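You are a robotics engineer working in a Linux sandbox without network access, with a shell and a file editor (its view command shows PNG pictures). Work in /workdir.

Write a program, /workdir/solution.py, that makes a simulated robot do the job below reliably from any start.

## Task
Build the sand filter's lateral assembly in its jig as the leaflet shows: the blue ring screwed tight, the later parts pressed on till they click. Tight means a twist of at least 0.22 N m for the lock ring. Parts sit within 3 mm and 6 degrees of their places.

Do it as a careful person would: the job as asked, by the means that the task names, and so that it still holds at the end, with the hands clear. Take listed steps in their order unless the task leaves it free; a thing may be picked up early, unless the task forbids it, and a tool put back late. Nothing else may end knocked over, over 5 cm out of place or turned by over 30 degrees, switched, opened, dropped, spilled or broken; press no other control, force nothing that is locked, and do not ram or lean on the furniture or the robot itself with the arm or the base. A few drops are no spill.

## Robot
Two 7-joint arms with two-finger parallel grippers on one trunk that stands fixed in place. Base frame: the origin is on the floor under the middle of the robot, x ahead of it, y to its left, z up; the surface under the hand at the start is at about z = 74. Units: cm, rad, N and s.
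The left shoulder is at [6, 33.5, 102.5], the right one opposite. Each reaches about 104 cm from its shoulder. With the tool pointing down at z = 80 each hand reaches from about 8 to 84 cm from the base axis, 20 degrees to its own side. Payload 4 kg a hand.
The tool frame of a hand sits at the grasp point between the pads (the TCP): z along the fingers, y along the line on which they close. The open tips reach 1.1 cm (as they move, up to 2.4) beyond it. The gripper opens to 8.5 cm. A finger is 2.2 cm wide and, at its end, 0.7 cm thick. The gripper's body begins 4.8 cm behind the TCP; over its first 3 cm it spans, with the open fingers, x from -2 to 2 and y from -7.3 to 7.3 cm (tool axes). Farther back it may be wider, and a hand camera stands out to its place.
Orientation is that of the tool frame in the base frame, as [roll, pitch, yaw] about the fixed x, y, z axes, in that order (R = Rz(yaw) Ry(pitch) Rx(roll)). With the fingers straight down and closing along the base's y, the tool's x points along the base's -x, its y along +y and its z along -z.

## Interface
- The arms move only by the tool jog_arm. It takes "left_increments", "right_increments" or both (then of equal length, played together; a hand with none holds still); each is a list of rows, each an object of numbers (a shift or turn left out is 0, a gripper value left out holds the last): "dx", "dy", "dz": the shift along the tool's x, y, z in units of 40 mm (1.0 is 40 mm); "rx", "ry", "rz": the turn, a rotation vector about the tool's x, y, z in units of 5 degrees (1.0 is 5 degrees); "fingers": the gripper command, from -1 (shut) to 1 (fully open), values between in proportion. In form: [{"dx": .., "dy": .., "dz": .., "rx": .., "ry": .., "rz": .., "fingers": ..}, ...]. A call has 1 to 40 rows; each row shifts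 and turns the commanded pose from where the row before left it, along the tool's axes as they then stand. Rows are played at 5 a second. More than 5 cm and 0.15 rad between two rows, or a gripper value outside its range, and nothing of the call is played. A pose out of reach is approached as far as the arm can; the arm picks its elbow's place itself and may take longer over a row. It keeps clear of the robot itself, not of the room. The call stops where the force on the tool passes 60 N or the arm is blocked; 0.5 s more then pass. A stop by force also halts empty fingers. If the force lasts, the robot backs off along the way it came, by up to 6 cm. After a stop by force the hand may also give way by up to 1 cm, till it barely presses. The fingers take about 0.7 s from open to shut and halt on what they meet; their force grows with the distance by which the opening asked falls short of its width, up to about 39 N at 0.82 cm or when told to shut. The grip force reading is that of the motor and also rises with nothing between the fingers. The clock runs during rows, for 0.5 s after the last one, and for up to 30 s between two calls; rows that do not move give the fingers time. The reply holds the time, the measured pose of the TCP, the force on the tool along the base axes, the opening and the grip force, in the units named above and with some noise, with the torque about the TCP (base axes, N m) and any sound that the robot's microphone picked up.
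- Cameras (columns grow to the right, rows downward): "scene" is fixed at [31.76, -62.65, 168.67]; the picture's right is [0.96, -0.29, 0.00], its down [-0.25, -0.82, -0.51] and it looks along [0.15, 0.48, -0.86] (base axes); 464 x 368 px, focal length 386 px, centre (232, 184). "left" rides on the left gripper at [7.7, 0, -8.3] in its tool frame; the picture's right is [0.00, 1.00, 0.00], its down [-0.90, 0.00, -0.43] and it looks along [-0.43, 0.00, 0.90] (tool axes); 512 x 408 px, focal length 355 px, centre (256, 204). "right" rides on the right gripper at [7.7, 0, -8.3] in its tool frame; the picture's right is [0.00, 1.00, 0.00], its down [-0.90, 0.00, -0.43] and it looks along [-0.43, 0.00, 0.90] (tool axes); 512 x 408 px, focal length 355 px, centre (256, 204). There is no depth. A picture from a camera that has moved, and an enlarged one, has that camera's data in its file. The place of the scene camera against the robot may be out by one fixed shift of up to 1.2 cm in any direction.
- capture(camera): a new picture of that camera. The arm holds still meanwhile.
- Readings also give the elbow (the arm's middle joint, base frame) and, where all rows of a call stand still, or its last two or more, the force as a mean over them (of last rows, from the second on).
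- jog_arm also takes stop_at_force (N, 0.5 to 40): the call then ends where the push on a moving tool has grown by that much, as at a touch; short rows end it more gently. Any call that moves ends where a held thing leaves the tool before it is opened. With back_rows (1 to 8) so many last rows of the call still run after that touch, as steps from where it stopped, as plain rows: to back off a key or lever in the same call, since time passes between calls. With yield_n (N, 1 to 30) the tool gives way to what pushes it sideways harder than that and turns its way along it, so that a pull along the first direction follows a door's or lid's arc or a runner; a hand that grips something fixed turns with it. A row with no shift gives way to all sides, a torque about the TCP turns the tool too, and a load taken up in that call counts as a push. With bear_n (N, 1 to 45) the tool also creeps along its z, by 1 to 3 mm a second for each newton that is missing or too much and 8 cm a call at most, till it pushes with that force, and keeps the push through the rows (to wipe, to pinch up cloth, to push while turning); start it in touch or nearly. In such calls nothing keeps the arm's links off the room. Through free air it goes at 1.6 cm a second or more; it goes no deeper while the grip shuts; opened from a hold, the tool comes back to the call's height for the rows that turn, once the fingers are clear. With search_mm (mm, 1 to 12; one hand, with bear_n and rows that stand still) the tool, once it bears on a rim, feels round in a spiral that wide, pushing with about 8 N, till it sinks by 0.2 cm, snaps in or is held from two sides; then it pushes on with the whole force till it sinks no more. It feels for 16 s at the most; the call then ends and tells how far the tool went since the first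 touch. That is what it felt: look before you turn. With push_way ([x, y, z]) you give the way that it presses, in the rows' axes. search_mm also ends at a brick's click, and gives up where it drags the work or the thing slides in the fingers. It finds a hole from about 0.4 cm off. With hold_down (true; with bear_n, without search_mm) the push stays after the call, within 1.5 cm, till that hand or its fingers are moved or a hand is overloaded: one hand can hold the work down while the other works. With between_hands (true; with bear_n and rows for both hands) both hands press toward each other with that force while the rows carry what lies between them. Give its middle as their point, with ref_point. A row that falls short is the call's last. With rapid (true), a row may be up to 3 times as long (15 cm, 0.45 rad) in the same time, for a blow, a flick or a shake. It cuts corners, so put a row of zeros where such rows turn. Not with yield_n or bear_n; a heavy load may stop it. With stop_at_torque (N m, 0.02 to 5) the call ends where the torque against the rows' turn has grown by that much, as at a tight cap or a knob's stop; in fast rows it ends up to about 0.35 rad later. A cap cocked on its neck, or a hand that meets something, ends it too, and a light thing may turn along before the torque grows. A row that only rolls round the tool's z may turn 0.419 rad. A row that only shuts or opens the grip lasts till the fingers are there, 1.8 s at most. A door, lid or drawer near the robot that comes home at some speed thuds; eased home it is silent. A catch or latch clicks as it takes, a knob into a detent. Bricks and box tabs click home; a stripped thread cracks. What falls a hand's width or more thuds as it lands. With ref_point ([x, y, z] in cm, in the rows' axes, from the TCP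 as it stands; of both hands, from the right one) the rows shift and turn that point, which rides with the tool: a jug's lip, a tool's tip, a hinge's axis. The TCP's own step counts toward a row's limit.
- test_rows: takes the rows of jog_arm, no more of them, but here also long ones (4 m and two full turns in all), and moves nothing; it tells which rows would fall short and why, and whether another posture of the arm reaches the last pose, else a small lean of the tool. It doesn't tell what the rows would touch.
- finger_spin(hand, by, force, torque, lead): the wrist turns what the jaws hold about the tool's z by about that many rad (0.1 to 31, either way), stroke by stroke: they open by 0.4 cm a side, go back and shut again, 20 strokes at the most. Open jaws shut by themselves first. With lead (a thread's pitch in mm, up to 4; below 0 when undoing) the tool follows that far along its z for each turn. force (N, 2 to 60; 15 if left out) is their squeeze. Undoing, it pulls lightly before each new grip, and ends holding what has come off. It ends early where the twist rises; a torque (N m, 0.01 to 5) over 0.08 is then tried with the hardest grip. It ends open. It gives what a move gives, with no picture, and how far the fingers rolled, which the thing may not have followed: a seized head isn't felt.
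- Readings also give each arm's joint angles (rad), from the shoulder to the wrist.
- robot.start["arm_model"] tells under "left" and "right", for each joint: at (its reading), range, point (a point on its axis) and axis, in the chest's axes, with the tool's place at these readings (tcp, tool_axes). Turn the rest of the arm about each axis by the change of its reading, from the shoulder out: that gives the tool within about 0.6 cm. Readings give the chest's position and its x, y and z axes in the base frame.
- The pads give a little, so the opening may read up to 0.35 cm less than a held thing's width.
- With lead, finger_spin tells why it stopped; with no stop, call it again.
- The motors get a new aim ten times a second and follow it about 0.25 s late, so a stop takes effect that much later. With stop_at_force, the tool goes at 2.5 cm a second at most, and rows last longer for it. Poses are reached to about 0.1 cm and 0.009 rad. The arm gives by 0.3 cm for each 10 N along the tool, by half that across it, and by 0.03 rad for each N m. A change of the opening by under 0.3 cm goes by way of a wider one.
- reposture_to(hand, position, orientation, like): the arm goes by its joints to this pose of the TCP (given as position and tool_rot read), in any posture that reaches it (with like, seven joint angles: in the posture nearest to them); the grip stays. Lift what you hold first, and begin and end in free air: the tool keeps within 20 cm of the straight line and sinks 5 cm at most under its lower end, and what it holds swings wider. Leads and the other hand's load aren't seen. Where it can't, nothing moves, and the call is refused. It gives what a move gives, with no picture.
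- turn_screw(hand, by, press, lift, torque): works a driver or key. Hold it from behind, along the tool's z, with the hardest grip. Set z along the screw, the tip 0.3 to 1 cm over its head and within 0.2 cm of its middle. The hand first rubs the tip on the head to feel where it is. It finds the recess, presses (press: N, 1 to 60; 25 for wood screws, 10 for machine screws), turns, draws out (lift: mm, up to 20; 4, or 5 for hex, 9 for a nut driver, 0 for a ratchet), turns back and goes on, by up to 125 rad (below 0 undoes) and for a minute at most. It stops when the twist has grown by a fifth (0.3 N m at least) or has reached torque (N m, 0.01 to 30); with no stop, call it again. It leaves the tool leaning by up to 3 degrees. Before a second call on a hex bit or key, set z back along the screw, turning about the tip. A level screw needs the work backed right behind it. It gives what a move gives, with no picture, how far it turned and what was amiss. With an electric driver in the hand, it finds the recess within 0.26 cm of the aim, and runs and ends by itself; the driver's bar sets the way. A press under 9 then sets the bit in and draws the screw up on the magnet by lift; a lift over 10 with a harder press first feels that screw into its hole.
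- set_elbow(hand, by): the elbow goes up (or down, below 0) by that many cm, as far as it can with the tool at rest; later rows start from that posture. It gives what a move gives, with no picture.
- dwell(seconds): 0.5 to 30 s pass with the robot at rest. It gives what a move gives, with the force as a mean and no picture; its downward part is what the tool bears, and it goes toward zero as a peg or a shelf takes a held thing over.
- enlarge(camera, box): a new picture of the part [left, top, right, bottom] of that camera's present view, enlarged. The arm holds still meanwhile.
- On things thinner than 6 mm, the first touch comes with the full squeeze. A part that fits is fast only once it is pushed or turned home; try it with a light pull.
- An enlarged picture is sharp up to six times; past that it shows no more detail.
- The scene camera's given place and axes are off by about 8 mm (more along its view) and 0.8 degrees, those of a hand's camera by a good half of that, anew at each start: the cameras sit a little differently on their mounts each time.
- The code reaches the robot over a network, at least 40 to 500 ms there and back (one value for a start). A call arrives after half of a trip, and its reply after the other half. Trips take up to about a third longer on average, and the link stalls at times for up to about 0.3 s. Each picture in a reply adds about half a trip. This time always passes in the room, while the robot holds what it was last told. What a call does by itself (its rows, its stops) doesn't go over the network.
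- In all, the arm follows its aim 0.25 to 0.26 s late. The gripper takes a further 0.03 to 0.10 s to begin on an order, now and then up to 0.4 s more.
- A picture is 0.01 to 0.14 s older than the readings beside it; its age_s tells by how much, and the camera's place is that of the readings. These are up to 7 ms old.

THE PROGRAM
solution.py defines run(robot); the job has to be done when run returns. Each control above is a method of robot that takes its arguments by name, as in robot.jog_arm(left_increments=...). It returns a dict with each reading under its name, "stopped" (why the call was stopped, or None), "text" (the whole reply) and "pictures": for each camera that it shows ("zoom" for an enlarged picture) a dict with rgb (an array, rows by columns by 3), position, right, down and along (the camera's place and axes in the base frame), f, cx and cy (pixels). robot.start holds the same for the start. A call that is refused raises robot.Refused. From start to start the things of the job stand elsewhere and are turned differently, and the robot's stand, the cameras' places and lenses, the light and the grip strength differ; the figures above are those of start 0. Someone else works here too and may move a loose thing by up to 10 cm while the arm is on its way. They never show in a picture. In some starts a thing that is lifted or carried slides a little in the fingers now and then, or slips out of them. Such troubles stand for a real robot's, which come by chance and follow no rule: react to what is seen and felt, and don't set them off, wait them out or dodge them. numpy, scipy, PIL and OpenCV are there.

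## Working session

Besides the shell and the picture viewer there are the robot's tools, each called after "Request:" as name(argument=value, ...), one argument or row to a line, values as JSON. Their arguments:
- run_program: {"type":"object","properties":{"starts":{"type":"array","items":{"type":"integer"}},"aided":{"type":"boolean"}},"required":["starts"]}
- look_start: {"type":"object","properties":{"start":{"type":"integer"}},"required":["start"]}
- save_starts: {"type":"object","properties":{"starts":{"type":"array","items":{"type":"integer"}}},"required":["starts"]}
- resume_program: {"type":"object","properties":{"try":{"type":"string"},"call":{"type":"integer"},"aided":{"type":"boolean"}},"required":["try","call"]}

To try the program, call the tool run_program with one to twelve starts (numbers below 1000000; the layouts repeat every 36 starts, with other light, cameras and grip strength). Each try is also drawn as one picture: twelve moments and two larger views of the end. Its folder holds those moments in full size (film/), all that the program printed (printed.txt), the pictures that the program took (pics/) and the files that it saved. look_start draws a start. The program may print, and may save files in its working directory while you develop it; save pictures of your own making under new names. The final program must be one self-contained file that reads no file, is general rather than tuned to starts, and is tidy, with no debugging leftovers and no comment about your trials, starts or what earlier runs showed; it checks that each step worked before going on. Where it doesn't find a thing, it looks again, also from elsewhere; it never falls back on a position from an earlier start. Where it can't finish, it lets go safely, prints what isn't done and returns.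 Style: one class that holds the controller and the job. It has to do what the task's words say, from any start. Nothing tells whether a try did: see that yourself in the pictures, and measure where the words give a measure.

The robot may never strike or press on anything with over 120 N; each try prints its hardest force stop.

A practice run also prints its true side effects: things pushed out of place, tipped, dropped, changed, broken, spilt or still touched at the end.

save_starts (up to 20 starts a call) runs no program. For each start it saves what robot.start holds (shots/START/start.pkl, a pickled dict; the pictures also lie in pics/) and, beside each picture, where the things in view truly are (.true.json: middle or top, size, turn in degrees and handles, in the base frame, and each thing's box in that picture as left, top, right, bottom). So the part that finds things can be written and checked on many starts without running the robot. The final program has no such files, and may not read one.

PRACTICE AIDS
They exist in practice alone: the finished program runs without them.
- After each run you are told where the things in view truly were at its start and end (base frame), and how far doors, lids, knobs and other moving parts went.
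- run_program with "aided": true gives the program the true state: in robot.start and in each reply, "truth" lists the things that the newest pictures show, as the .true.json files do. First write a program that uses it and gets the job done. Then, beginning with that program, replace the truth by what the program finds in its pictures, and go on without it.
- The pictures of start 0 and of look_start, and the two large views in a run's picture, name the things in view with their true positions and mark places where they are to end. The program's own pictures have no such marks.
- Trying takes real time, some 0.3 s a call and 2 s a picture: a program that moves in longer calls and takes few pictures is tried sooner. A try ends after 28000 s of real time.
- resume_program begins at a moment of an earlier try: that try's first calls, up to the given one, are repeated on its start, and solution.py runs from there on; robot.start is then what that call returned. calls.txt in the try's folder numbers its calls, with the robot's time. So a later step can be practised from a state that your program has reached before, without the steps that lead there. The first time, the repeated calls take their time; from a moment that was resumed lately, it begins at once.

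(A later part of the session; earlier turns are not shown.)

```bash
cd /workdir && cat src/e_control.py
```

```text
# ---------------------------------------------------------------- the robot at work

SPINS = np.array([spun(angle) for angle in np.arange(48) * np.pi / 24])
SPOTS = np.array([0.08 * np.sqrt(number + 1) * level(2.4 * number) for number in range(1, 13)])
STANDOFF = 4.5          # from a grip to where the hand stands to look at the part
PATIENCE = 8            # setbacks that one step of the leaflet may meet


class Assembler:
    """Moves the arms, keeps what is known about the table and builds the assembly."""

    def __init__(self, robot):
        self.robot, self.reply = robot, robot.start
        self.shoulder, self.lens, self.mount, self.tint, self.optics = {}, {}, {}, {}, {}
        for hand in SIDE:
            picture = robot.start['pictures'][hand]
            self.shoulder[hand] = np.add(robot.start['chest position'], robot.start['arm_model'][hand]['point'][1])
            self.lens[hand] = inverse(self.tool(hand)) @ camera_pose(picture)
            self.optics[hand] = picture
            self.mount[hand] = np.eye(4)
            self.tint[hand] = table_tint([picture['rgb']])
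        self.hub, self.hub_seen_by = None, {}
        self.table = 74.0
        self.heights, self.bare = np.full(MAP_SHAPE, self.table + TALLEST, np.float32), None
        self.loose, self.seated, self.held, self.clicked = [], [], None, False
        self.parked, self.surveys, self.done = set(), 0, []

    # ------------------------------------------------------------ the arms

    def tool(self, hand):
        axes = Rotation.from_euler('xyz', self.reply[hand + '_tool_rot']).as_matrix()
        return pose_of(self.reply[hand + '_position'], axes)

    def width(self, hand):
        return self.reply[hand + '_gripper_width']

    def posture(self, hand, poses):
        """With the elbow up: the wrist's distance from the shoulder, the forearm's twist, the bend and the roll."""
        camera, side, fingers, point = np.moveaxis(poses[..., :3, :], -1, 0)
        reach = point - WRIST * fingers - self.shoulder[hand]
        distance = np.linalg.norm(reach, axis=-1)
        across = unit(np.cross(UP, reach))
        cosine = np.clip((distance ** 2 + FOREARM ** 2 - UPPER_ARM ** 2) / (2 * distance * FOREARM), -1, 1)[..., None]
        forearm = unit(cosine * reach - np.sqrt(1 - cosine ** 2) * np.cross(reach, across))
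        hinge = np.cross(forearm, fingers)
        twist = angle_between(hinge, across)
        sense = np.where(twist < 2.2, 1, -1)
        outward = np.cross(fingers, hinge)
        return (distance, twist, sense * angle_between(forearm, fingers),
                np.arctan2(sense * dot(outward, side), sense * dot(outward, camera)))

    def slouch(self, hand, poses):
        """With the elbow up: how far the upper arm leans out. Near upright, the shoulder's joints get tangled."""
        reach = poses[..., :3, 3] - WRIST * poses[..., :3, 2] - self.shoulder[hand]
        distance = np.linalg.norm(reach, axis=-1)
        cosine = (distance ** 2 + UPPER_ARM ** 2 - FOREARM ** 2) / (2 * distance * UPPER_ARM)
        return angle_between(reach, UP) - np.arccos(np.clip(cosine, -1, 1))

    def strain(self, hand, poses):
        """Nothing in an easy posture, about 1 at the edge of the arm's range and steeply more past it."""
        distance, twist, bend, roll = self.posture(hand, poses)
        from_other = poses[..., :2, 3] - self.shoulder[OTHER[hand]][:2]
        room = np.minimum(*(np.linalg.norm(from_other - back * poses[..., :2, 2], axis=-1) for back in (0, WRIST)))
        excess = np.array([(distance - 66) / 6, (32 - distance) / 6, (twist - 0.9) / 0.9, (bend - 1.55) / 0.35,
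                           (0.65 - bend) / 0.4, (abs(roll) - 2.1) / 0.6, (38 - room) / 10,
                           (0.1 - self.slouch(hand, poses)) / 0.5])
        return np.sum(np.maximum(excess, 0) ** 2 + 60 * np.maximum(excess - 1, 0), axis=0)

    def eased(self, hand, pose):
        """The pose, leaned out or in about the TCP as far as the arm's range demands."""
        leans = np.linspace(-0.9, 0.9, 181)
        poses = np.repeat(pose[None], len(leans), axis=0)
        poses[:, :3, :3] = turn(np.outer(leans, unit(np.cross(pose[:3, 3] - self.shoulder[hand], UP)))) @ pose[:3, :3]
        distance, _, bend, _ = self.posture(hand, poses)
        excess = np.maximum([(distance - 72) / 20, (26 - distance) / 20, bend - 1.88], 0).sum(axis=0)
        return poses[np.argmin(100 * excess + abs(leans))]

    def route(self, hand, start, goal, step=4.0, bowed=False):
        """Poses along a line, straight or bowed about the shoulder, turning the way round that the wrist allows."""
        (azimuth, lean), (last_azimuth, last_lean) = azimuth_and_lean(start), azimuth_and_lean(goal)
        shift, sweep = goal[:3, 3] - start[:3, 3], wrap(last_azimuth - azimuth)
        radii = [np.linalg.norm(pose[:2, 3] - self.shoulder[hand][:2]) for pose in (start, goal)]

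        def between(share):
            point = start[:3, 3] + share * shift
            if bowed:
                point[:2] = self.shoulder[hand][:2] + unit((point - self.shoulder[hand])[:2]) * np.interp(share, (0, 1), radii)
            return pose_of(point, tool_axes(azimuth + share * sweep, lean + share * (last_lean - lean)))

        if abs(sweep) + np.linalg.norm(last_lean - lean) + np.hypot(*shift[:2]) / 30 > 0.4:
            rolls = np.unwrap(self.posture(hand, np.array([between(share) for share in np.linspace(0, 1, 16)]))[3])
            roll = -SIDE[hand] * self.reply[hand + '_joint angles'][6]
            roll += wrap(rolls[0] - roll) + rolls[-1] - rolls[0]
            sweep -= 2 * np.pi * round(roll / (2 * np.pi))
        turning = abs(sweep) + np.linalg.norm(last_lean - lean)
        count = int(np.ceil(max(np.linalg.norm(shift) / step, turning / 0.14, 1)))
        return [between(share) for share in np.arange(1, count + 1) / count]

    def play(self, hand, poses, opening=None, **options):
        """Leads the tool through the poses; tells whether it went all the way."""
        while poses:
            rows, last = [], self.tool(hand)
            poses = list(subdivided(last, poses))
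            for pose in poses[:40]:
                step, last = inverse(last) @ pose, pose
                values = np.concatenate([step[:3, 3] / 4, np.degrees(turn_vector(step[:3, :3])) / 5])
                rows.append(dict(zip(('dx', 'dy', 'dz', 'rx', 'ry', 'rz'), values.round(6).tolist())))
            if opening is not None:
                rows[0]['fingers'] = float(min(opening / 4.25 - 1, 1))
            self.reply, poses = self.robot.jog_arm(**{hand + '_increments': rows}, **options), poses[40:]
            self.clicked |= 'snap' in self.reply['text']
            if self.reply['stopped'] or rows_between(last, self.tool(hand)) > 0.4:
                return False
        return True

    def glide(self, hand, goal, step=4.0, **options):
        return self.play(hand, self.route(hand, self.tool(hand), goal, step) + [goal], **options)

    def settle(self, hand, goal, tolerance=0.1):
        """Takes up the play in the joints: nudges the tool until it stands at a goal close by."""
        for _ in range(3):
            error = inverse(goal) @ self.tool(hand)
            if np.hypot(gap(goal, self.tool(hand)), 6 * np.linalg.norm(turn_vector(error[:3, :3]))) > tolerance:
                self.glide(hand, goal, 1.0)

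    def set_fingers(self, hand, opening):
        self.play(hand, [self.tool(hand)] * 2, opening)

    def way(self, hand, goal, opening):
        """Poses up, across and down to the goal that clear everything; a held part is kept low where it can be."""
        points = box_points(hand_boxes(max(self.width(hand), opening or 0)), 2.0)
        if self.held:
            corner = self.held.kind.points.max(axis=0)
            points = np.vstack([points, carry(self.held.hold, box_points([(-corner, corner)], 1.5))])
        ground = np.maximum(with_parts(self.heights, self.loose + self.seated).wide, self.table + 3) + 2.5
        start = self.tool(hand)
        across = [start] + self.route(hand, start, pose_of((*goal[:2, 3], start[2, 3]), goal[:3, :3]), 2.0, True)
        heights = np.full(len(across), -np.inf)
        heights[0], heights[-1] = start[2, 3], goal[2, 3]
        steps = np.arange(len(across))
        sag = abs(steps[:, None] - steps) * (3.0 if self.held else 0.0)
        poses = np.array(across)
        for _ in range(3):
            heights = np.max(np.maximum(heights, poses[:, 2, 3] + sinking(ground, poses, points).max(axis=1)) - sag, axis=1)
            poses = np.array([self.eased(hand, pose_of((*pose[:2, 3], height), pose[:3, :3]))
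                              for pose, height in zip(across, heights)])
        up = self.route(hand, start, pose_of(poses[0, :3, 3], start[:3, :3]), 3.0)
        down = self.route(hand, pose_of(poses[-1, :3, 3], goal[:3, :3]), goal, 3.0)
        return [self.eased(hand, pose) for pose in up] + thinned(poses) + [self.eased(hand, pose) for pose in down]

    def travel(self, hand, goal, opening=None):
        """Brings the tool to the goal over whatever is in between; tells whether it got there."""
        first, second, third = self.reply[hand + '_joint angles'][:3]
        if not self.held and (abs(third) > 1.1 and second < 0.2 or max(abs(first), abs(third)) > 2):
            self.untangle(hand)
        for _ in range(2):
            if self.play(hand, self.way(hand, goal, opening) + [goal] * 2, opening):
                return True
            if self.reply['stopped']:
                break
            self.untangle(hand)
        return False

    def untangle(self, hand):
        """Lifts the tool clear and brings the elbow up by the arm's joints, there or else ahead of the shoulder."""
        tool = self.tool(hand)
        height = max(tool[2, 3], self.table + (44 if self.held else 36))
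        for spot in (tool[:2, 3], self.shoulder[hand][:2] + (48, 0)):
            route = self.route(hand, self.tool(hand), pose_of((*spot, height), tool[:3, :3]))
            self.play(hand, [self.eased(hand, pose) for pose in route])
            now = self.tool(hand)
            if now[2, 3] < height - 4:
                return
            heading, (_, _, bend, roll) = bearing(carry(now, -WRIST * UP) - self.shoulder[hand]), self.posture(hand, now)
            like = np.array([-SIDE[hand] * heading, self.slouch(hand, now), 0, 1.5, 0, bend, -SIDE[hand] * roll])
            with suppress(self.robot.Refused):
                self.reply = self.robot.reposture_to(hand=hand, position=self.reply[hand + '_position'],
                                                     orientation=self.reply[hand + '_tool_rot'], like=like.tolist())
                return

    def park(self, hand):
        """Takes the hand out to its side, from where its camera watches the jig."""
        if hand not in self.parked:
            point, outward = self.shoulder[hand] + np.array([28, 22 * SIDE[hand], 6]), 1.95 * SIDE[hand]
            self.travel(hand, pose_of(point, tool_axes(outward, -0.65 * level(outward - np.pi / 2))), 8.5)
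            self.parked.add(hand)

    def use(self, hand):
        """Gives the hand the whole table to itself."""
        self.park(OTHER[hand])
        self.parked.discard(hand)

    # ------------------------------------------------------------ looking

    def look(self, hand, point=None, radius=None):
        """A view through the hand's camera; with a point, enlarged to what lies within radius of it."""
        if point is None:
            picture = self.robot.capture(camera=hand)['pictures'][hand]
        else:
            optics = self.optics[hand]
            seen = carry(inverse(self.tool(hand) @ self.lens[hand] @ self.mount[hand]), point)
            half = np.array([optics['cx'], optics['cy']])
            span = half * np.clip(radius / seen[2] * optics['f'] / half[1], 0.2, 1)
            middle = np.clip(half + optics['f'] * seen[:2] / seen[2], span, 2 * half - span)
            box = np.round(np.concatenate([middle - span, middle + span])).astype(int).tolist()
            picture = self.robot.enlarge(camera=hand, box=box)['pictures']['zoom']
        return make_view(picture, self.mount[hand], self.tint[hand], self.tool(hand), self.width(hand))

    def look_at(self, hand, kind, pose):
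        return self.look(hand, pose[:3, 3], max(kind.half_length, kind.radius) + 3)

    def vantage(self, hand, point, distance, roll=0.0, lean=0.0, sway=0.0, aside=0.0):
        """An easy pose from which the camera sees the point, aside cm off the middle of its picture."""
        heading = bearing(point - self.shoulder[hand])
        target = carry(self.lens[hand], np.array([aside, -0.1 * distance, distance]))
        poses = []
        for outward in np.arange(-0.3, 0.8, 0.1):
            axes = tool_axes(heading + roll, outward * level(heading - np.pi / 2) + sway * level(heading))
            pose = pose_of(point - axes @ target, axes)
            poses.append((self.strain(hand, pose) + 2 * (outward - lean) ** 2, pose))
        return self.eased(hand, min(poses, key=lambda entry: entry[0])[1])

    def look_around(self, point, radius=None):
        """Views of a point from three sides by the better placed hand, enlarged if a radius is given."""
        poses = {hand: np.array([self.vantage(hand, point, 46, 0, lean, sway)
                                 for lean, sway in ((0.2, -0.3), (0.75, 0), (0.2, 0.3))]) for hand in SIDE}
        hand = min(SIDE, key=lambda hand: self.strain(hand, poses[hand]).sum() + 0.7 * (hand in self.parked)
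                   - 0.03 * SIDE[hand] * point[1])
        self.use(hand)
        views = []
        for pose in poses[hand]:
            self.travel(hand, pose, 8.5)
            views.append(self.look(hand, point, radius) if radius else self.look(hand))
        return views

    def survey(self):
        """Views of the whole table, each time from somewhat different places."""
        sway, views = (0, 0.2, -0.2)[self.surveys % 3], []
        self.surveys += 1
        for hand in SIDE:
            self.use(hand)
            for x, y, lean in ((45, 43, 0.15), (46, 13, 0.15), (71, 11, 0.45), (70, 40, 0.45)):
                self.travel(hand, self.vantage(hand, np.array([x, SIDE[hand] * y, self.table]), 54, 0, lean, sway), 8.5)
                views.append(self.look(hand))
                views[-1].hand = hand
        return views

    def calibrate_hand(self, hand, jig, extra):
        """Finds the hub and the true mounting of the hand's camera; tells whether the views agree on them."""
        guess, views = pose_of(jig + UP * (HUB_HEIGHT - JIG_HEIGHT)), []
        plain = [(37, 0, 0.7, 0, 0), (48, -0.9, 0.1, 0, -10), (38, -1.9, 0.2, 0.4, 0),
                 (34, 0, 0, 0, 0), (38, 1.9, 0.2, -0.4, 0), (48, 0.9, 0.1, 0, 10)]
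        self.use(hand)
        for distance, roll, lean, sway, aside in plain + [(20, 1.2, 0, 0, 0), (20, -1.2, 0, 0, 0)]:
            self.travel(hand, self.vantage(hand, guess[:3, 3], distance + 4 * extra, roll, lean, sway + 0.1 * extra, aside))
            views.append(self.look(hand, guess[:3, 3], 9.5))
        self.park(hand)
        views.append(self.look(hand, guess[:3, 3], 9.5))
        hub, mount, share = calibrate(views, len(plain), guess)
        if share > LIKELY:
            self.hub_seen_by[hand], self.mount[hand] = hub, mount
        return share > LIKELY

    def inspect(self, part, rises=(0,)):
        """Measures a part anew in enlarged views from several sides; tells whether it is what it seemed."""
        kind, poses = part.kind, [shifted(part.pose, UP * rise) for rise in rises]
        views = self.look_around(part.pose[:3, 3], max(kind.half_length, kind.radius) + 3)
        part.pose, score = refine_any_way(kind, poses, views, self.table)
        return score > LIKELY

    def take_stock(self, views):
        """Brings the list of loose parts up to date with the views."""
        def still_there(part):
            seen = showing(views, part.pose)
            return len(seen) < 2 or refine(part.kind, part.pose, seen)[1] > 0.6 * part.score

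        self.loose, false_leads = [part for part in self.loose if still_there(part)], []
        for lift, kind in product((0, 3, 6), reversed(KINDS)):
            for part in detect(kind, views, self.hub, self.loose + self.seated, lift) if self.missing(kind) else ():
                known = self.loose + self.seated
                if self.missing(kind) and distinct(part, known + false_leads):
                    lead = Record(kind=kind, pose=part.pose)
                    if part.score > CERTAIN or self.inspect(part) and distinct(part, known):
                        self.loose.append(part)
                    else:
                        false_leads.append(lead)

    def missing(self, kind):
        return len(kind.seats) > sum(part.kind is kind for part in self.loose + self.seated)

    def map_all(self, views):
        self.take_stock(views)
        self.heights, self.bare = map_table(views, self.hub, self.loose + self.seated)

    def check_seat(self, kind):
        """Looks whether a missing part has fallen into its seat or lodges over it."""
        if len(kind.seats) == 1 and self.missing(kind):
            part = Record(kind=kind, pose=shifted(self.hub @ kind.seats[0], UP * kind.entry / 2), shunned=[], score=LIKELY)
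            if self.inspect(part, np.linspace(-0.5, 0.5, 5) * kind.entry):
                self.loose.append(part)

    def find_again(self, part):
        """Looks about the place where a part was last seen, and then everywhere."""
        self.loose = [other for other in self.loose if other is not part]
        count = sum(other.kind is part.kind for other in self.loose)
        self.take_stock(self.look_around(np.append(part.pose[:2, 3], self.table + 3)))
        if np.hypot(*(part.pose - self.hub)[:2, 3]) < JIG_RADIUS:
            self.check_seat(part.kind)
        if sum(other.kind is part.kind for other in self.loose) <= count:
            self.map_all(self.survey())

    def get_bearings(self):
        """Finds the jig, calibrates both cameras on the hub and maps the table."""
        for hand in SIDE:
            self.untangle(hand)
        for _ in range(3):
            views = self.survey()
            jig = find_jig(views, self.table)
            if jig is not None:
                break
        else:
            return False
        for hand in reversed(SIDE):
            if not any(self.calibrate_hand(hand, jig, extra) for extra in range(3)):
                return False
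        for view in views:
            view.camera = view.camera @ self.mount[view.hand]
        self.hub = self.hub_seen_by['left']
        self.table = self.hub[2, 3] - HUB_HEIGHT
        self.map_all(views)
        return True
```

```bash
cd /workdir && cat src/f_job.py
```

```text
    # ------------------------------------------------------------ planning

    def effort(self, hand, poses, ground, widths):
        """The cost of having the hand at each of the poses, about a part of that width."""
        tilt = angle_between(poses[..., :3, 2], -UP)
        cost = self.strain(hand, poses) + 1.2 * tilt ** 2 + 12 * poses[..., 2, 1] ** 2
        fair = (cost < 25) & (tilt < 1.65) & (abs(poses[..., 2, 1]) < 0.45)
        cost[~fair] += 200
        for width in np.unique(widths):
            chosen = fair & (widths == width)
            if chosen.any():
                cost[chosen] += crowding(ground, poses[chosen], width)
        return cost

    def takings(self, hand, part, ground):
        """The tool's poses for each grip and each spin about the part's axis, and their costs."""
        kind = part.kind
        poses = part.pose @ (np.eye(4) if kind is COVER else level_spin(part.pose)) @ SPINS @ kind.grips[:, None]
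        cost = self.effort(hand, poses, ground, kind.widths[:, None]) + kind.drawbacks[:, None]
        if kind is COVER:       # its rim is gripped only square to a side
            cost += HOPELESS * np.outer(~kind.firm, np.arange(len(SPINS)) % (len(SPINS) // 8))
        for pose in part.shunned:
            cost += 6 * np.exp(-np.sum((poses - part.pose @ pose) ** 2, axis=(-2, -1)))
        return poses, cost

    def ground_without(self, *parts):
        return with_parts(self.heights, [part for part in self.loose + self.seated
                                         if all(part is not other for other in parts)])

    def plan(self, part, targets, without=None):
        """The cheapest move that brings a part to one of the targets, which are poses on the hub."""
        kind, ground, moves = part.kind, self.ground_without(part, without), []
        others = [other for other in self.loose if other is not part and other is not without]
        for hand in SIDE:
            takes, take_cost = self.takings(hand, part, ground)
            for target in targets:
                there = Record(kind=kind, pose=self.hub_seen_by[hand] @ target)
                puts = there.pose @ SPINS @ kind.grips[:, None]
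                rolling = abs(self.posture(hand, takes)[3][:, :, None] - self.posture(hand, puts)[3][:, None])
                cost = take_cost[:, :, None] + self.effort(hand, puts, ground, kind.widths[:, None])[:, None]
                cost += 0.15 * rolling + 0.4 * (hand in self.parked) + 0.01 * gap(part.pose, there.pose)
                cost += 30 * any(separation(there, other) < 0.3 for other in others)
                cost += HOPELESS * ~kind.firm[:, None, None] if is_seat(kind, target) else awkwardness(kind, there.pose)
                if kind is COVER:
                    cost += HOPELESS * (1 - np.eye(len(SPINS)))
                which, take, put = np.unravel_index(cost.argmin(), cost.shape)
                moves.append(Record(part=part, hand=hand, target=target, cost=cost.min(), put=puts[which, put],
                                    grip=inverse(part.pose) @ takes[which, take], width=kind.widths[which]))
        return min(moves, key=lambda move: move.cost)

    def easiest(self, parts):
        """The part that is best taken first: one with room about it, above all one that lies on the jig."""
        def cost(part):
            ground = self.ground_without(part)
            return min(self.takings(hand, part, ground)[1].min() + 0.6 * (hand in self.parked)
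                       for hand in SIDE) - 3 * (gap(part.pose, self.hub) < 19)

        return min(parts, key=cost) if len(parts) > 1 else parts[0]

    def open_seats(self, kind):
        return [seat for seat in kind.seats if all(part.seat is not seat for part in self.seated)]

    def parking(self, part):
        """A few poses on bare table, apart from everything, in which the part can be set down."""
        kind = part.kind
        free = self.bare & (self.ground_without(part).exact < self.table + 0.3)
        room = cv2.distanceTransform(free.astype(np.uint8), cv2.DIST_L2, 5) * CELL
        spots = np.moveaxis(np.indices(MAP_SHAPE), 0, -1) * CELL + MAP_CORNER
        from_hub, from_part = (np.linalg.norm(spots - pose[:2, 3], axis=-1) for pose in (self.hub, part.pose))
        merit = np.minimum(room, 9) - 0.06 * from_part - 9 * (from_hub < 25) - 9 * (from_hub > WORK_RADIUS - 12)
        hand = part.hand if part is self.held else 'left' if part.pose[1, 3] > 0 else 'right'
        merit -= 9 * (from_part < 8) + np.maximum(np.linalg.norm(spots - self.shoulder[hand][:2], axis=-1) - 66, 0)
        tilts = (np.pi / 2,) if kind in (LATERAL, TUBE) else (0, 0.6, 0.9, 1.2) if kind.flat else (0, np.pi / 2)
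        attitudes = [turn(UP * k * np.pi / 2) @ turn(LEFT * tilt) @ SLOTS[0]
                     for tilt in (tilts if part.pose[2, 2] < 0.9 or part is self.held else tilts[:1])
                     for k in range(4 if tilt else 1)]
        poses = []
        for _ in range(3):
            spot = spots[np.unravel_index(merit.argmax(), MAP_SHAPE)]
            merit[np.linalg.norm(spots - spot, axis=-1) < 4] = -np.inf
            poses += [pose_of((*spot, self.table - np.min(kind.points @ axes[2])), axes) for axes in attitudes]
        return [inverse(self.hub) @ pose for pose in poses]

    def next_move(self, kind):
        """The move that seats a part of that kind, or one that makes this much easier."""
        part, seats = self.easiest([part for part in self.loose if part.kind is kind]), self.open_seats(kind)
        moves = [self.plan(part, seats)]
        if moves[0].cost > TOUCHING / 2:
            for move in (self.plan(part, [target]) for target in self.parking(part)):
                if move.cost < moves[0].cost:
                    later = Record(kind=kind, pose=self.hub @ move.target, shunned=[])
                    if kind.flat:       # set on its edge, it falls upright
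                        later.pose = pose_of((*later.pose[:2, 3], self.table + kind.half_length))
                    move.cost += self.plan(later, seats[:2], without=part).cost + 5
                    moves.append(move)
            for other in self.loose:
                if other is not part and min(gap(other.pose, part.pose), gap(other.pose, self.hub)) < 22:
                    moves.append(self.plan(other, self.parking(other)))
                    moves[-1].cost += self.plan(part, seats, without=other).cost + 2
        return min(moves, key=lambda move: move.cost)

    # ------------------------------------------------------------ handling

    def observe(self, hand, part):
        """Fits a part anew from where the hand stands; gives how far it has moved, or None if it is gone."""
        before, view = part.pose, self.look_at(hand, part.kind, part.pose)
        rise, tilt = 0.5 if part.kind in (LATERAL, STANDPIPE) else 0.2, 0.05 if abs(before[2, 2]) < 0.7 else 0.02
        pose, share = track(part.kind, [before], [view], np.array([0.6, 0.6, rise, tilt, tilt, 0.15]))
        if share < LIKELY or share < CERTAIN and likeness(part.kind, pose, [view]) < FAINT:
            return None
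        part.pose = pose
        return motion(part.kind, before, pose)

    def take(self, move):
        """Grips a part once it lies still between the fingers; tells whether it is held."""
        hand, part, opening = move.hand, move.part, move.width + FINGER_PLAY
        if move.cost > HOPELESS:
            if not self.inspect(part):
                self.find_again(part)
            return False
        self.use(hand)
        if not self.travel(hand, backed(part.pose @ move.grip, STANDOFF), opening):
            part.shunned.append(move.grip)
            return False
        for _ in range(4):
            moved = self.observe(hand, part)
            if moved is None:
                self.find_again(part)
            if moved is None or moved > 1.5:
                return False
            self.settle(hand, backed(part.pose @ move.grip, STANDOFF), 0.2)
            if moved < 0.25:
                break
        goal = part.pose @ move.grip
        if self.glide(hand, goal, 0.4, stop_at_force=4):
            self.settle(hand, goal, 0.12)
        if gap(self.tool(hand), goal) < 0.35:
            if part.kind in (TUBE, SCREEN) and abs(part.pose[2, 2]) < 0.7:      # thin and lying: as deep as it goes
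                self.glide(hand, shifted(goal, -0.5 * UP), 0.1, stop_at_force=2.5)
            moved = self.observe(hand, part)
            if moved is not None and moved < 0.6:
                hold = inverse(self.tool(hand)) @ part.pose
                hold[1, 3] = inverse(move.grip)[1, 3]
                self.set_fingers(hand, 0)
                if abs(self.width(hand) + 0.1 - move.width) < 0.4:
                    part.hand, part.hold, part.width = hand, hold, move.width
                    self.loose = [other for other in self.loose if other is not part]
                    self.held, self.clicked = part, False
                    return True
                self.set_fingers(hand, opening)
        part.shunned.append(move.grip)
        self.glide(hand, backed(self.tool(hand), STANDOFF), 1.0)
        if not self.inspect(part):
            self.find_again(part)
        return False

    def grasps(self, hand):
        return self.width(hand) > 0.45 * self.held.width

    def still_held(self, hand):
        """Tells whether the part is in the fingers; if not, looks for where it has fallen."""
        if self.grasps(hand):
            return True
        part = self.held
        part.pose, self.held = self.tool(hand) @ part.hold, None
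        self.find_again(part)
        return False

    def measure_hold(self, hand):
        """Fits the held part in the pictures of both hands; gives how far it has slid since the last fit."""
        part, tool = self.held, self.tool(hand)
        kind, before = part.kind, part.hold
        views = showing([self.look_at(OTHER[hand], kind, tool @ before)], tool @ before)
        for view in views:
            view.camera = self.hub_seen_by[hand] @ inverse(self.hub_seen_by[OTHER[hand]]) @ view.camera
            view.tool, view.opening = tool, self.width(hand)
        views.append(self.look_at(hand, kind, tool @ before))
        spread = np.array([0.5, 0.1, 0.5, 0.02, 0.15, 0.05 if kind is COVER else 0.02])
        guesses = [tool @ pose_of(UP * slide, turn(LEFT * swivel)) @ before
                   for slide, swivel in product((0, 1), (0, -0.15, 0.15, -0.4, 0.4))]
        pose, share = track(kind, guesses, views, spread, tool[:3, :3])
        if share > 2 * FAINT:
            part.hold = inverse(tool) @ pose
        return motion(kind, before, part.hold)

    def lined_up(self, move):
        """The tool's pose, near the planned one, that puts the held part on its target."""
        target, hold = self.hub_seen_by[move.hand] @ move.target, self.held.hold
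        if self.held.kind is not COVER:
            axes = (move.put @ hold)[:3, :3]
            target = pose_of(target[:3, 3], turn(swing(axes[:, 2], target[:3, 2])) @ axes)
        return target @ inverse(hold)

    def press(self, hand):
        """Feels the held part into its seat and pushes it home, harder if it should click and doesn't."""
        for force in (12, 24) if self.held.kind.clicks else (10,):
            tool = self.tool(hand)
            if self.grasps(hand) and not self.clicked:
                self.play(hand, [tool] * 2, bear_n=force, search_mm=4, push_way=(-tool[2, :3]).tolist())

    def probe(self, hand, goal, clearance):
        """Lowers the tool onto the goal until it meets something; gives how far short of it the tool stays."""
        above = shifted(goal, UP * clearance)
        if self.glide(hand, above, 0.5, stop_at_force=3):
            self.settle(hand, above, 0.08)
            depths = np.concatenate([np.arange(0.15, 1.3, 0.15), np.arange(1.45, clearance + 0.6, 0.25)])
            self.play(hand, [shifted(above, -UP * depth) for depth in depths], stop_at_force=3)
        return self.tool(hand)[2, 3] - goal[2, 3]

    def lower(self, hand, goal, fitting):
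        """Lowers the held part until it bears; tells whether it went all the way or clicked home."""
        kind = self.held.kind
        entry = kind.entry * fitting
        short = self.probe(hand, goal, entry + 0.8)
        if fitting and kind in (TUBE, SCREEN):      # too slight to be slid over a rim, it is tried spot by spot
            for aside in SPOTS:
                if short > entry / 2 and self.grasps(hand) and not self.clicked:
                    short = self.probe(hand, shifted(goal, aside), entry + 0.6)
            if short > entry / 2:
                return self.clicked
        if fitting and short < entry + 1 and (kind.clicks or short > (0.15 if kind is RING else 0.4)):
            self.press(hand)
        return self.clicked if kind.clicks else self.tool(hand)[2, 3] < goal[2, 3] + 0.4

    def hover(self, move, rise):
        """Brings the held part over its target, allowing for how it sits in the fingers; tells whether it is there."""
        hand, arrived = move.hand, False
        for _ in range(4):
            if not self.still_held(hand):
                return False
            goal = shifted(self.lined_up(move), rise)
            arrived = self.glide(hand, goal, 1.0) if rows_between(self.tool(hand), goal) < 1 else self.travel(hand, goal)
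            if arrived and self.grasps(hand) and self.measure_hold(hand) < 0.15:
                break
        return self.still_held(hand) and arrived

    def put(self, move):
        """Carries the held part to its target and lets go; tells whether it stays there."""
        hand, kind = move.hand, self.held.kind
        fitting = is_seat(kind, move.target)
        rise = UP * (2.5 + kind.entry * fitting)
        self.glide(hand, shifted(self.tool(hand), UP * 3), 0.5)
        for _ in range(3):
            if not self.hover(move, rise):
                break
            if self.lower(hand, self.lined_up(move), fitting) or not fitting:
                return self.let_go(move.target if fitting else None)
            self.glide(hand, shifted(self.tool(hand), rise), 0.5)
        return False

    def put_away(self):
        """Sets the held part down on bare table or, failing that, gently on whatever is under it."""
        part, hand = self.held, self.held.hand
        part.pose = self.tool(hand) @ part.hold
        ground, moves = self.ground_without(), []
        for target in self.parking(part):
            puts = self.hub_seen_by[hand] @ target @ SPINS[:1 if part.kind is COVER else None] @ inverse(part.hold)
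            cost = self.effort(hand, puts, ground, part.width) + awkwardness(part.kind, self.hub @ target)
            moves.append(Record(hand=hand, target=target, put=puts[cost.argmin()], cost=cost.min()))
        for move in sorted(moves, key=lambda move: move.cost)[:3]:
            if self.held and move.cost < HOPELESS:
                self.put(move)
        if self.held:
            tool = self.tool(hand)
            self.glide(hand, shifted(tool, UP * (self.table - tool[2, 3])), 0.5, stop_at_force=3)
            self.let_go(None)

    def let_go(self, seat):
        """Opens the fingers and draws back; tells whether the part stays where it was put, be it in a seat."""
        part, hand, self.held = self.held, self.held.hand, None
        part.pose, part.shunned = self.tool(hand) @ part.hold, []
        toppling = part.kind.flat and part.pose[2, 2] < 0.9
        self.set_fingers(hand, part.width + FINGER_PLAY)
        self.glide(hand, backed(self.tool(hand), STANDOFF + 1.5 * part.kind.radius * toppling), 0.5, stop_at_force=8)
        self.loose.append(part)
        there = self.observe(hand, part) is not None
        if seat is not None and (self.clicked and part.kind.clicks or there and self.sits(part, seat)
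                                 or (there := self.inspect(part)) and self.sits(part, seat)):
            self.count_seated(part, seat)
            return True
        if not there:
            self.find_again(part)
        return there and seat is None

    def count_seated(self, part, seat):
        part.seat, part.pose = seat, self.hub @ seat
        self.loose = [other for other in self.loose if other is not part]
        self.seated.append(part)

    def sits(self, part, seat):
        error = inverse(self.hub @ seat) @ part.pose
        skew = np.linalg.norm(turn_vector(error[:3, :3])) if part.kind is COVER else angle_between(error[:3, 2], UP)
        return np.linalg.norm(error[:3, 3]) < 0.35 and skew < 0.08

    def tighten(self, ring):
        """Screws the ring down until the twist is reached; tells whether it then sits at the thread's end."""
        ground = self.ground_without(ring)
        upright, width = RING.grips[RING.drawbacks.argmin()], RING.widths[0]
        poses = {hand: self.hub_seen_by[hand] @ ring.seat @ SPINS @ upright for hand in SIDE}
        costs = {hand: self.effort(hand, poses[hand], ground, width) + abs(self.posture(hand, poses[hand])[3])
                 + 0.5 * (hand in self.parked) for hand in SIDE}
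        hand = min(SIDE, key=lambda hand: costs[hand].min())
        top, end = poses[hand][costs[hand].argmin()], shifted(ring.seat, -UP * THREAD_LENGTH)
        self.use(hand)
        for _ in range(4):
            left = np.clip(ring.pose[2, 3] - (self.hub @ end)[2, 3], 0, THREAD_LENGTH)
            goal = shifted(top, UP * (left - THREAD_LENGTH))
            self.travel(hand, backed(goal, STANDOFF), width + FINGER_PLAY)
            self.glide(hand, goal, 0.4, stop_at_force=4)
            rolled, tight = 0, False
            while not tight and rolled < 20 * np.pi * left / THREAD_PITCH_MM + 4:
                self.reply = self.robot.finger_spin(hand=hand, by=8, force=20, torque=TIGHT_TORQUE, lead=THREAD_PITCH_MM)
                rolled, tight = rolled + 8, 'rose to the torque' in self.reply['text']
            ring.pose = shifted(ring.pose, UP * (self.tool(hand)[2, 3] - goal[2, 3]))
            self.glide(hand, backed(self.tool(hand), STANDOFF), 0.8, opening=width + FINGER_PLAY)
            if self.inspect(ring) and tight and self.sits(ring, end):
                return True
            self.use(hand)
        return False

    # ------------------------------------------------------------ the job

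    def search(self, kind):
        """Looks for a missing part all over the table; if that fails, moves a fallen standpipe that may hide it."""
        self.map_all(self.survey())
        self.check_seat(kind)
        for part in self.loose:
            if self.missing(kind) and part.kind is STANDPIPE and abs(part.pose[2, 2]) < 0.7:
                return self.carry_out(self.plan(part, self.parking(part)))

    def carry_out(self, move):
        if self.take(move) and not self.put(move) and self.held:
            self.put_away()

    def advance(self, kind):
        """Does one thing toward seating the parts of that kind: finds one, clears the way for it or seats it."""
        parts = [part for part in self.loose if part.kind is kind]
        for part, seat in product(parts, self.open_seats(kind)):
            if kind.clicks and gap(part.pose, self.hub @ seat) < 1 and part.pose[2, 2] > 0.98:
                return self.press_again(self.plan(part, [seat]))
            if self.sits(part, seat):
                return self.count_seated(part, seat)
        return self.carry_out(self.next_move(kind)) if parts else self.search(kind)

    def press_again(self, move):
        """Presses a part that stands in its seat; lifting it might lift the whole assembly."""
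        if self.take(move):
            self.press(move.hand)
            self.let_go(move.target)

    def review(self, kind):
        """Looks the seated parts of that kind over; those no longer in their places count as loose again."""
        views = self.look_around(self.hub[:3, 3], JIG_RADIUS)
        for part in [part for part in self.seated if part.kind is kind]:
            part.pose, score = refine(kind, part.pose, views)
            if not (score > LIKELY and self.sits(part, part.seat) or self.inspect(part) and self.sits(part, part.seat)):
                self.seated = [other for other in self.seated if other is not part]
                self.find_again(part)

    def build(self):
        """Does the leaflet's steps in their order, each only when the one before it is done."""
        if not self.get_bearings():
            return
        for kind in KINDS:
            for _ in range(2 * len(kind.seats) + PATIENCE):
                if self.open_seats(kind):
                    self.advance(kind)
                    if kind is LATERAL and not self.open_seats(kind):
                        self.review(kind)
            if self.open_seats(kind) or kind is RING and not self.tighten(self.seated[-1]):
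                return
            self.done.append(kind.name)

    def run(self):
        try:
            self.build()
        except (self.robot.Refused, ValueError, cv2.error) as trouble:
            print('The work had to stop:', trouble)
        with suppress(self.robot.Refused, ValueError, cv2.error):
            if self.held:
                self.put_away()
            for hand in SIDE:
                self.park(hand)
        undone = [kind.name for kind in KINDS if kind.name not in self.done]
        print('Not done: ' + ', '.join(undone) if undone else 'The assembly is complete.')


def run(robot):
    Assembler(robot).run()
```

```bash
cd /workdir && cat dev_rec.py dev_log.py dev_p.py dev_stress.py; cat t32.py; cat ed.py; cat build.py; cat lg.py lg2.py; cat dv.py
```

```text
import pickle as _pk, time as _time
class _Rec:
    def __init__(s, robot):
        s.robot=robot; s.start=robot.start; s.Refused=robot.Refused; s.n=0
        s.f=open('log.pkl','wb'); s.put('start',{},robot.start,True)
    def put(s,name,kw,r,full=False):
        r=dict(r)
        if not full and r.get('pictures'): r['pictures']={k:{a:b for a,b in p.items() if a!='rgb'} for k,p in r['pictures'].items()}
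        _pk.dump((s.n,name,kw,r),s.f); s.f.flush()
    def __getattr__(s,name):
        fn=getattr(s.robot,name)
        def call(**kw):
            try: r=fn(**kw)
            except s.Refused as e:
                print('REFUSED',name,str(e)[:200]); s.put('refused',kw,{'text':str(e)}); raise
            s.n+=1; s.put(name,kw,r); return r
        return call
import traceback as _tb
_KEY={'lateral':'slotted','hub cover':'cover','lock ring':'lock ring','air bleed tube':'bleed tube','bleed screen':'screen','standpipe':'standpipe','diffuser cup':'cup','sand shield':'shield'}
_S=Record(score=[],a=None,f=None,truth=None)
_lk=likeness
def likeness(k,p,v):
    s=_lk(k,p,v); _S.score.append(s); return s
_tr=track
def track(*a,**k):
    r=_tr(*a,**k); _S.score.append(r[1]); return r
def _say(*x):
    print(f"[{_S.rec.n:3d} {_S.a.reply['clock']:4.0f}]",*x,file=_S.f,flush=True)
def _f(v): return '('+','.join(f'{x:.2f}' for x in v)+')'
def _err(kind,pose):
    T=[t for t in _S.truth or [] if _KEY[kind.name] in t['name'] and 'board' not in t['name']]
    if not T: return ''
    return ' err'+_f(min((pose[:3,3]-t['centre'] for t in T),key=np.linalg.norm))
def _tilt(T): return round(np.degrees(angle_between(T[:3,2],-UP)))
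def _wrap(name,pre=None,post=None):
    fn=getattr(Assembler,name)
    def w(self,*a,**k):
        c=pre(self,*a,**k) if pre else None
        _S.score=[]; r=fn(self,*a,**k)
        if post: post(self,r,c,*a,**k)
        return r
    setattr(Assembler,name,w)
def _sc(): return ' lk '+' '.join(f'{s:.2f}' for s in sorted(_S.score)[::-1][:3])
_wrap('take',lambda s,m:_say('TAKE',m.part.kind.name,m.hand,_f(m.part.pose[:3,3]),f'cost {m.cost:.1f} tilt {_tilt(m.part.pose@m.grip)}/{_tilt(m.put)} ->',_f(m.target[:3,3])),lambda s,r,c,m:_say('  took',r,'w',s.width(m.hand)))
_wrap('put',None,lambda s,r,c,m:_say('  PUT',r))
_wrap('observe',None,lambda s,r,c,h,p:_say('  obs',None if r is None else round(r,2),_f(p.pose[:3,3]),_sc(),_err(p.kind,p.pose)))
_wrap('measure_hold',None,lambda s,r,c,h:_say('  hold',round(r,2),_f(s.held.hold[:3,3]),_f(s.held.hold[:3,2]),_sc(),_err(s.held.kind,s.tool(h)@s.held.hold)))
_wrap('lower',None,lambda s,r,c,h,g,f:_say('  lower',r,_f(s.tool(h)[:3,3]-g[:3,3])))
_wrap('press_again',lambda s,m:_say('PRESS_AGAIN'))
_wrap('sits',None,lambda s,r,c,p,seat:gap(p.pose,s.hub@seat)<3 and _say('  sits',r,_f(p.pose[:3,3]-(s.hub@seat)[:3,3]),round(np.degrees(angle_between(p.pose[:3,2],(s.hub@seat)[:3,2])),1)))
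_wrap('inspect',None,lambda s,r,c,p,*x:_say('  inspect',p.kind.name,r,f'was {p.score:.2f}',_f(p.pose[:3,3]),_f(p.pose[:3,2]),_sc(),_err(p.kind,p.pose)))
_wrap('find_again',lambda s,p:_say('  FIND_AGAIN',p.kind.name,_f(p.pose[:3,3])))
_wrap('survey',lambda s:_say('SURVEY'))
_wrap('untangle',lambda s,h:_say('  UNTANGLE',s.reply[h+'_joint angles'],' '.join(l for l in s.reply['text'].split('\n') if 'reach' in l or 'stopped' in l)[-110:]))
_wrap('put_away',lambda s:_say('  PUT_AWAY'))
_wrap('review',lambda s,k:_say('REVIEW'))
_wrap('settle',lambda s,h,g,t=0:(_S.rec.n,gap(s.tool(h),g)),lambda s,r,c,h,g,t=0:_S.rec.n>c[0] and _say('  settle',_S.rec.n-c[0],round(c[1],2),round(gap(s.tool(h),g),2)))
_wrap('take_stock',None,lambda s,r,c,v:_say('  stock',' '.join(f"{p.kind.name.split()[-1][:4]}({p.pose[0,3]:.0f},{p.pose[1,3]:.0f},{p.pose[2,3]:.1f})" for p in s.loose)))
_wrap('calibrate_hand',None,lambda s,r,c,h,j,e:_say('cal',h,r,*((_f(s.hub_seen_by[h][:3,3]),round(np.degrees(bearing(s.hub_seen_by[h][:3,0])),2),_f(s.mount[h][:3,3])) if r else ())))
_wrap('tighten',None,lambda s,r,c,p:_say('TIGHTEN',r))
_wrap('travel',None,lambda s,r,c,h,g,o=None:r or _say('  TRAVEL SHORT',_f(s.tool(h)[:3,3]),_f(g[:3,3]),s.reply[h+'_joint angles']))
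def run(robot):
    _S.f=open('dev.txt','w'); _S.rec=rec=_Rec(robot); put=rec.put
    def tap(name,kw,r,full=False):
        put(name,kw,r,full)
        if r.get('truth'): _S.truth=r['truth']
        t=r.get('text','')
        if name in('finger_spin',) or r.get('stopped') or 'heard' in t or 'search_mm' in kw:
            keep=[l.strip() for l in t.split('\n') if not l.startswith(('left_','right_','chest','clock','truth')) and l.strip()]
            _say('    ~',name,'search' if 'search_mm' in kw else '',' | '.join(keep)[:260])
    rec.put=tap
    _S.a=a=Assembler(rec)
    try: a.run()
    except Exception: _say(_tb.format_exc()); print(_tb.format_exc()[-600:])
    _pk.dump(dict(mount=a.mount,hub=a.hub_seen_by),open('cal.pkl','wb'))
    print('clock',a.reply['clock'],'calls',rec.n)
_SEED=0
_P={'lateral':.7,'hub cover':.5,'lock ring':.5,'air bleed tube':.6,'bleed screen':.6,'standpipe':.6,'diffuser cup':.7,'sand shield':.8}
import random as _rnd
_drop=Record(plan=None,armed=False)
_put0,_play0=Assembler.put,Assembler.play
def _put(self,move):
    if _drop.plan is None:
        _drop.rng=_rnd.Random(int(sum(self.robot.start['left_position'])*100)+_SEED)
        _drop.plan={k.name:_drop.rng.random()<_P.get(k.name,0) for k in KINDS}
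    k=self.held.kind.name
    if _drop.plan[k] and (k!='lateral' or _drop.rng.random()<.25): _drop.plan[k]=False; _drop.armed=True
    r=_put0(self,move); _drop.armed=False
    return r
def _play(self,hand,poses,opening=None,**o):
    if _drop.armed and self.held and len(poses)>8:
        _drop.armed=False; i=_drop.rng.randrange(2,len(poses)); w=self.held.width
        _play0(self,hand,poses[:i],opening,**o); _say('  DROP',self.held.kind.name,_f(self.tool(hand)[:3,3]),_tilt(self.tool(hand)))
        _play0(self,hand,poses[i:i+2] or [self.tool(hand)],w+1.5); _play0(self,hand,[self.tool(hand)]*2); _play0(self,hand,[self.tool(hand)]*2,0)
        self.reply=dict(self.reply,stopped='dropped'); return False
    return _play0(self,hand,poses,opening,**o)
Assembler.put,Assembler.play=_put,_play
from dv import *
def V(run,a,b):
    d,L=load(run); cal=pickle.load(open(d+'/cal.pkl','rb')); return allviews(run,cal['mount'],range(a,b+1)),cal['hub']['left']
def det(kind,run,a,b):
    v,hub=V(run,a,b); seated=[Record(kind=LATERAL,pose=hub@s) for s in LATERAL.seats]
    for lift in (0,3,6):
        t=time.time(); print(run,kind.name,lift,[(np.round(p.pose[:3,3],1).tolist(),round(float(p.pose[2,2]),1),round(float(p.score),2)) for p in detect(kind,v,hub,seated,lift)][:4],round(time.time()-t,1))
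def ins(kind,run,a,b,pt,ax=UP):
    v,hub=V(run,a,b); t=time.time(); p,s=refine_any_way(kind,[pose_of(pt,turn(swing(UP,unit(np.array(ax,float)))))],v,74); print('inspect',run,kind.name,p[:3,3],p[:3,2],round(s,2),round(time.time()-t,1))
det(COVER,'022_start38',326,331); det(COVER,'022_start40',288,293); det(STANDPIPE,'022_start42',409,414); det(TUBE,'022_start36',343,348); det(RING,'022_start37',318,323); det(COVER,'022_start44',296,301)
ins(TUBE,'022_start36',349,354,(56.9,-12.8,77.5),(-.95,.04,.32)); ins(RING,'022_start37',324,329,(56.5,15.3,77.7)); ins(COVER,'022_start44',350,355,(55,22.4,76.7))
ins(COVER,'022_start44',308,313,(54.4,21.7,75.8));ins(SCREEN,'022_start44',302,307,(37.35,72.57,75.28))
import re
for run in ('021_start5','021_start7','021_start9','021_start13','021_start18'):
    n=int(re.search(r'\[ *(\d+) +\d+\] REVIEW',open(f'runs/{run}/dev.txt').read())[1]); v,hub=V(run,n+1,n+6)
    p,s=refine_any_way(COVER,[shifted(hub@COVER.seats[0],UP*r) for r in np.linspace(0,3,5)],v,74); print('bare hub as cover',run,len(v),p[:3,3],p[:3,2],round(s,2))
def sub(f,a,b,n=1):
    s=open('src/'+f).read(); assert s.count(a)>=1,(f,a)
    if n==1: assert s.count(a)==1,(f,a,s.count(a))
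    open('src/'+f,'w').write(s.replace(a,b))
def swap(f,start,end,new):
    s=open('src/'+f).read(); i=s.index(start); j=s.index(end,i) if end else len(s)
    open('src/'+f,'w').write(s[:i]+new+s[j:])
E,J,S,V,M,T,H='e_control.py','f_job.py','d_search.py','c_vision.py','b_models.py','d_terrain.py','a_head.py'
import sys,glob
s=''.join(open(f).read() for f in sorted(glob.glob('/workdir/src/*.py')))
for a in sys.argv[1:]: s+='\n\n'+open(a).read()
open('/workdir/solution.py','w').write(s)
import sys,glob,re
# lg.py run_start [from_call [to_call]] [-v]
v='-v' in sys.argv; a=[x for x in sys.argv[1:] if x!='-v']
f=glob.glob(f'runs/{a[0]}/dev.txt')[0]; lo=int(a[1]) if len(a)>1 else 0; hi=int(a[2]) if len(a)>2 else 1e9; last=None; n=0
for l in open(f):
    m=re.match(r'\[ *(\d+)',l)
    if m: n=int(m.group(1))
    if not lo<=n<=hi: continue
    l=re.sub(r"(left|right) joints allow a turn about the tool's z of: \[[^\]]*\] \|?",'',l.rstrip())
    l=re.sub(r"stopped in row (\d+) \(\w+ hand\): the force on the tool changed by as much.*",r'touch@\1',l).replace('tool went since the first touch','went').replace('jog_arm','')
    l=re.sub(r' +',' ',l); l=re.sub(r'(?<![0-9])0\.','.',l)
    if l==last: continue
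    last=l
    if not v:
        if re.search(r'obs (\.\d+) .*lk (\.[6-9]|1)',l) or re.search(r'hold \.[0-2].*lk (\.[7-9]|1)',l) or re.search(r'settle \d \S+ \.[01]',l) or 'took True' in l or 'sits True' in l or 'lower True' in l or 'PUT True' in l or re.search(r'~ (heard: snap \| )?touch@',l): continue
    print(l[:230])
import sys,subprocess,re
# from first DROP of the given kind, n lines
run,kind,n=sys.argv[1],sys.argv[2],int(sys.argv[3])
out=subprocess.run(['python3','lg.py',run]+sys.argv[4:],capture_output=True,text=True).stdout.split('\n')
i=[k for k,l in enumerate(out) if 'DROP' in l and kind in l][0]
for l in out[i:i+n]:
    if 'stock' in l: l=l[:10]+' stock '+' '.join(x for x in l.split()[2:] if x.startswith(kind.split()[-1][:4]))
    print(l[:165])
import pickle,glob,sys,os,time,json
for f in sorted(glob.glob('/workdir/src/*.py')):
    pass
exec(''.join(open(f).read() for f in sorted(glob.glob('/workdir/src/*.py'))))
np.set_printoptions(precision=3,suppress=True,linewidth=220)
def load(run):
    d=glob.glob(f'/workdir/runs/{run:03d}_*')[0] if isinstance(run,int) else '/workdir/runs/'+run
    L=[]
    with open(d+'/log.pkl','rb') as f:
        while True:
            try: L.append(pickle.load(f))
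            except Exception: break
    fs=sorted((f for f in glob.glob(d+'/pics/*.png') if not os.path.basename(f).startswith('000')),key=lambda f:int(os.path.basename(f).split('_')[0]))
    it=iter(fs)
    for n,name,kw,r in L[1:]:
        if name in('capture','enlarge'): r['file']=next(it,None)
    return d,L
def pic(d,n,r):
    (k,p),=r['pictures'].items()
    p=dict(p); p['rgb']=cv2.imread(r['file'])[...,::-1].copy(); return p
def tool_of(r,h): return pose_of(r[h+'_position'],Rotation.from_euler('xyz',r[h+'_tool_rot']).as_matrix())
def allviews(run,mount=None,only=None):
    d,L=load(run); st=L[0][3]; last=st; out=[]
    tint={h:table_tint([st['pictures'][h]['rgb']]) for h in SIDE}
    for n,name,kw,r in L[1:]:
        if name in('capture','enlarge'):
            h=kw['camera']
            if h=='scene' or (only and n not in only): continue
            v=make_view(pic(d,n,r),(mount or {}).get(h,np.eye(4)),tint[h],tool_of(last,h),last[h+'_gripper_width']); v.hand=h; v.n=n; v.zoom=name=='enlarge'; v.truth=r.get('truth'); out.append(v)
        elif name!='refused' and 'left_position' in r: last=r
    return out
def draw(kind,pose,view,im=None):
    im=view.rgb.copy() if im is None else im
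    for pts,n,c in edges(kind,pose,view):
        px=project(view,carry(pose,pts)); off,ok=edge_offsets(view,px,n,c,max(2,0.1*pixels_per_cm(view,pose[:3,3])))
        for p,o,k in zip(px,off,ok):
            cv2.circle(im,tuple(np.round(p*16).astype(int).tolist()),10,(0,255,0) if k and abs(o)<max(.8,.05*pixels_per_cm(view,pose[:3,3])) else (255,0,255),-1,shift=4)
    return im
def sheet(ims,cols=4,out='v/a.png',scale=1):
    ims=list(ims); ims+=[np.zeros_like(ims[0])]*(-len(ims)%cols)
    M=np.vstack([np.hstack(ims[i:i+cols]) for i in range(0,len(ims),cols)])
    if scale!=1: M=cv2.resize(M,None,fx=scale,fy=scale,interpolation=cv2.INTER_AREA)
    cv2.imwrite('/workdir/'+out,M[...,::-1])
```

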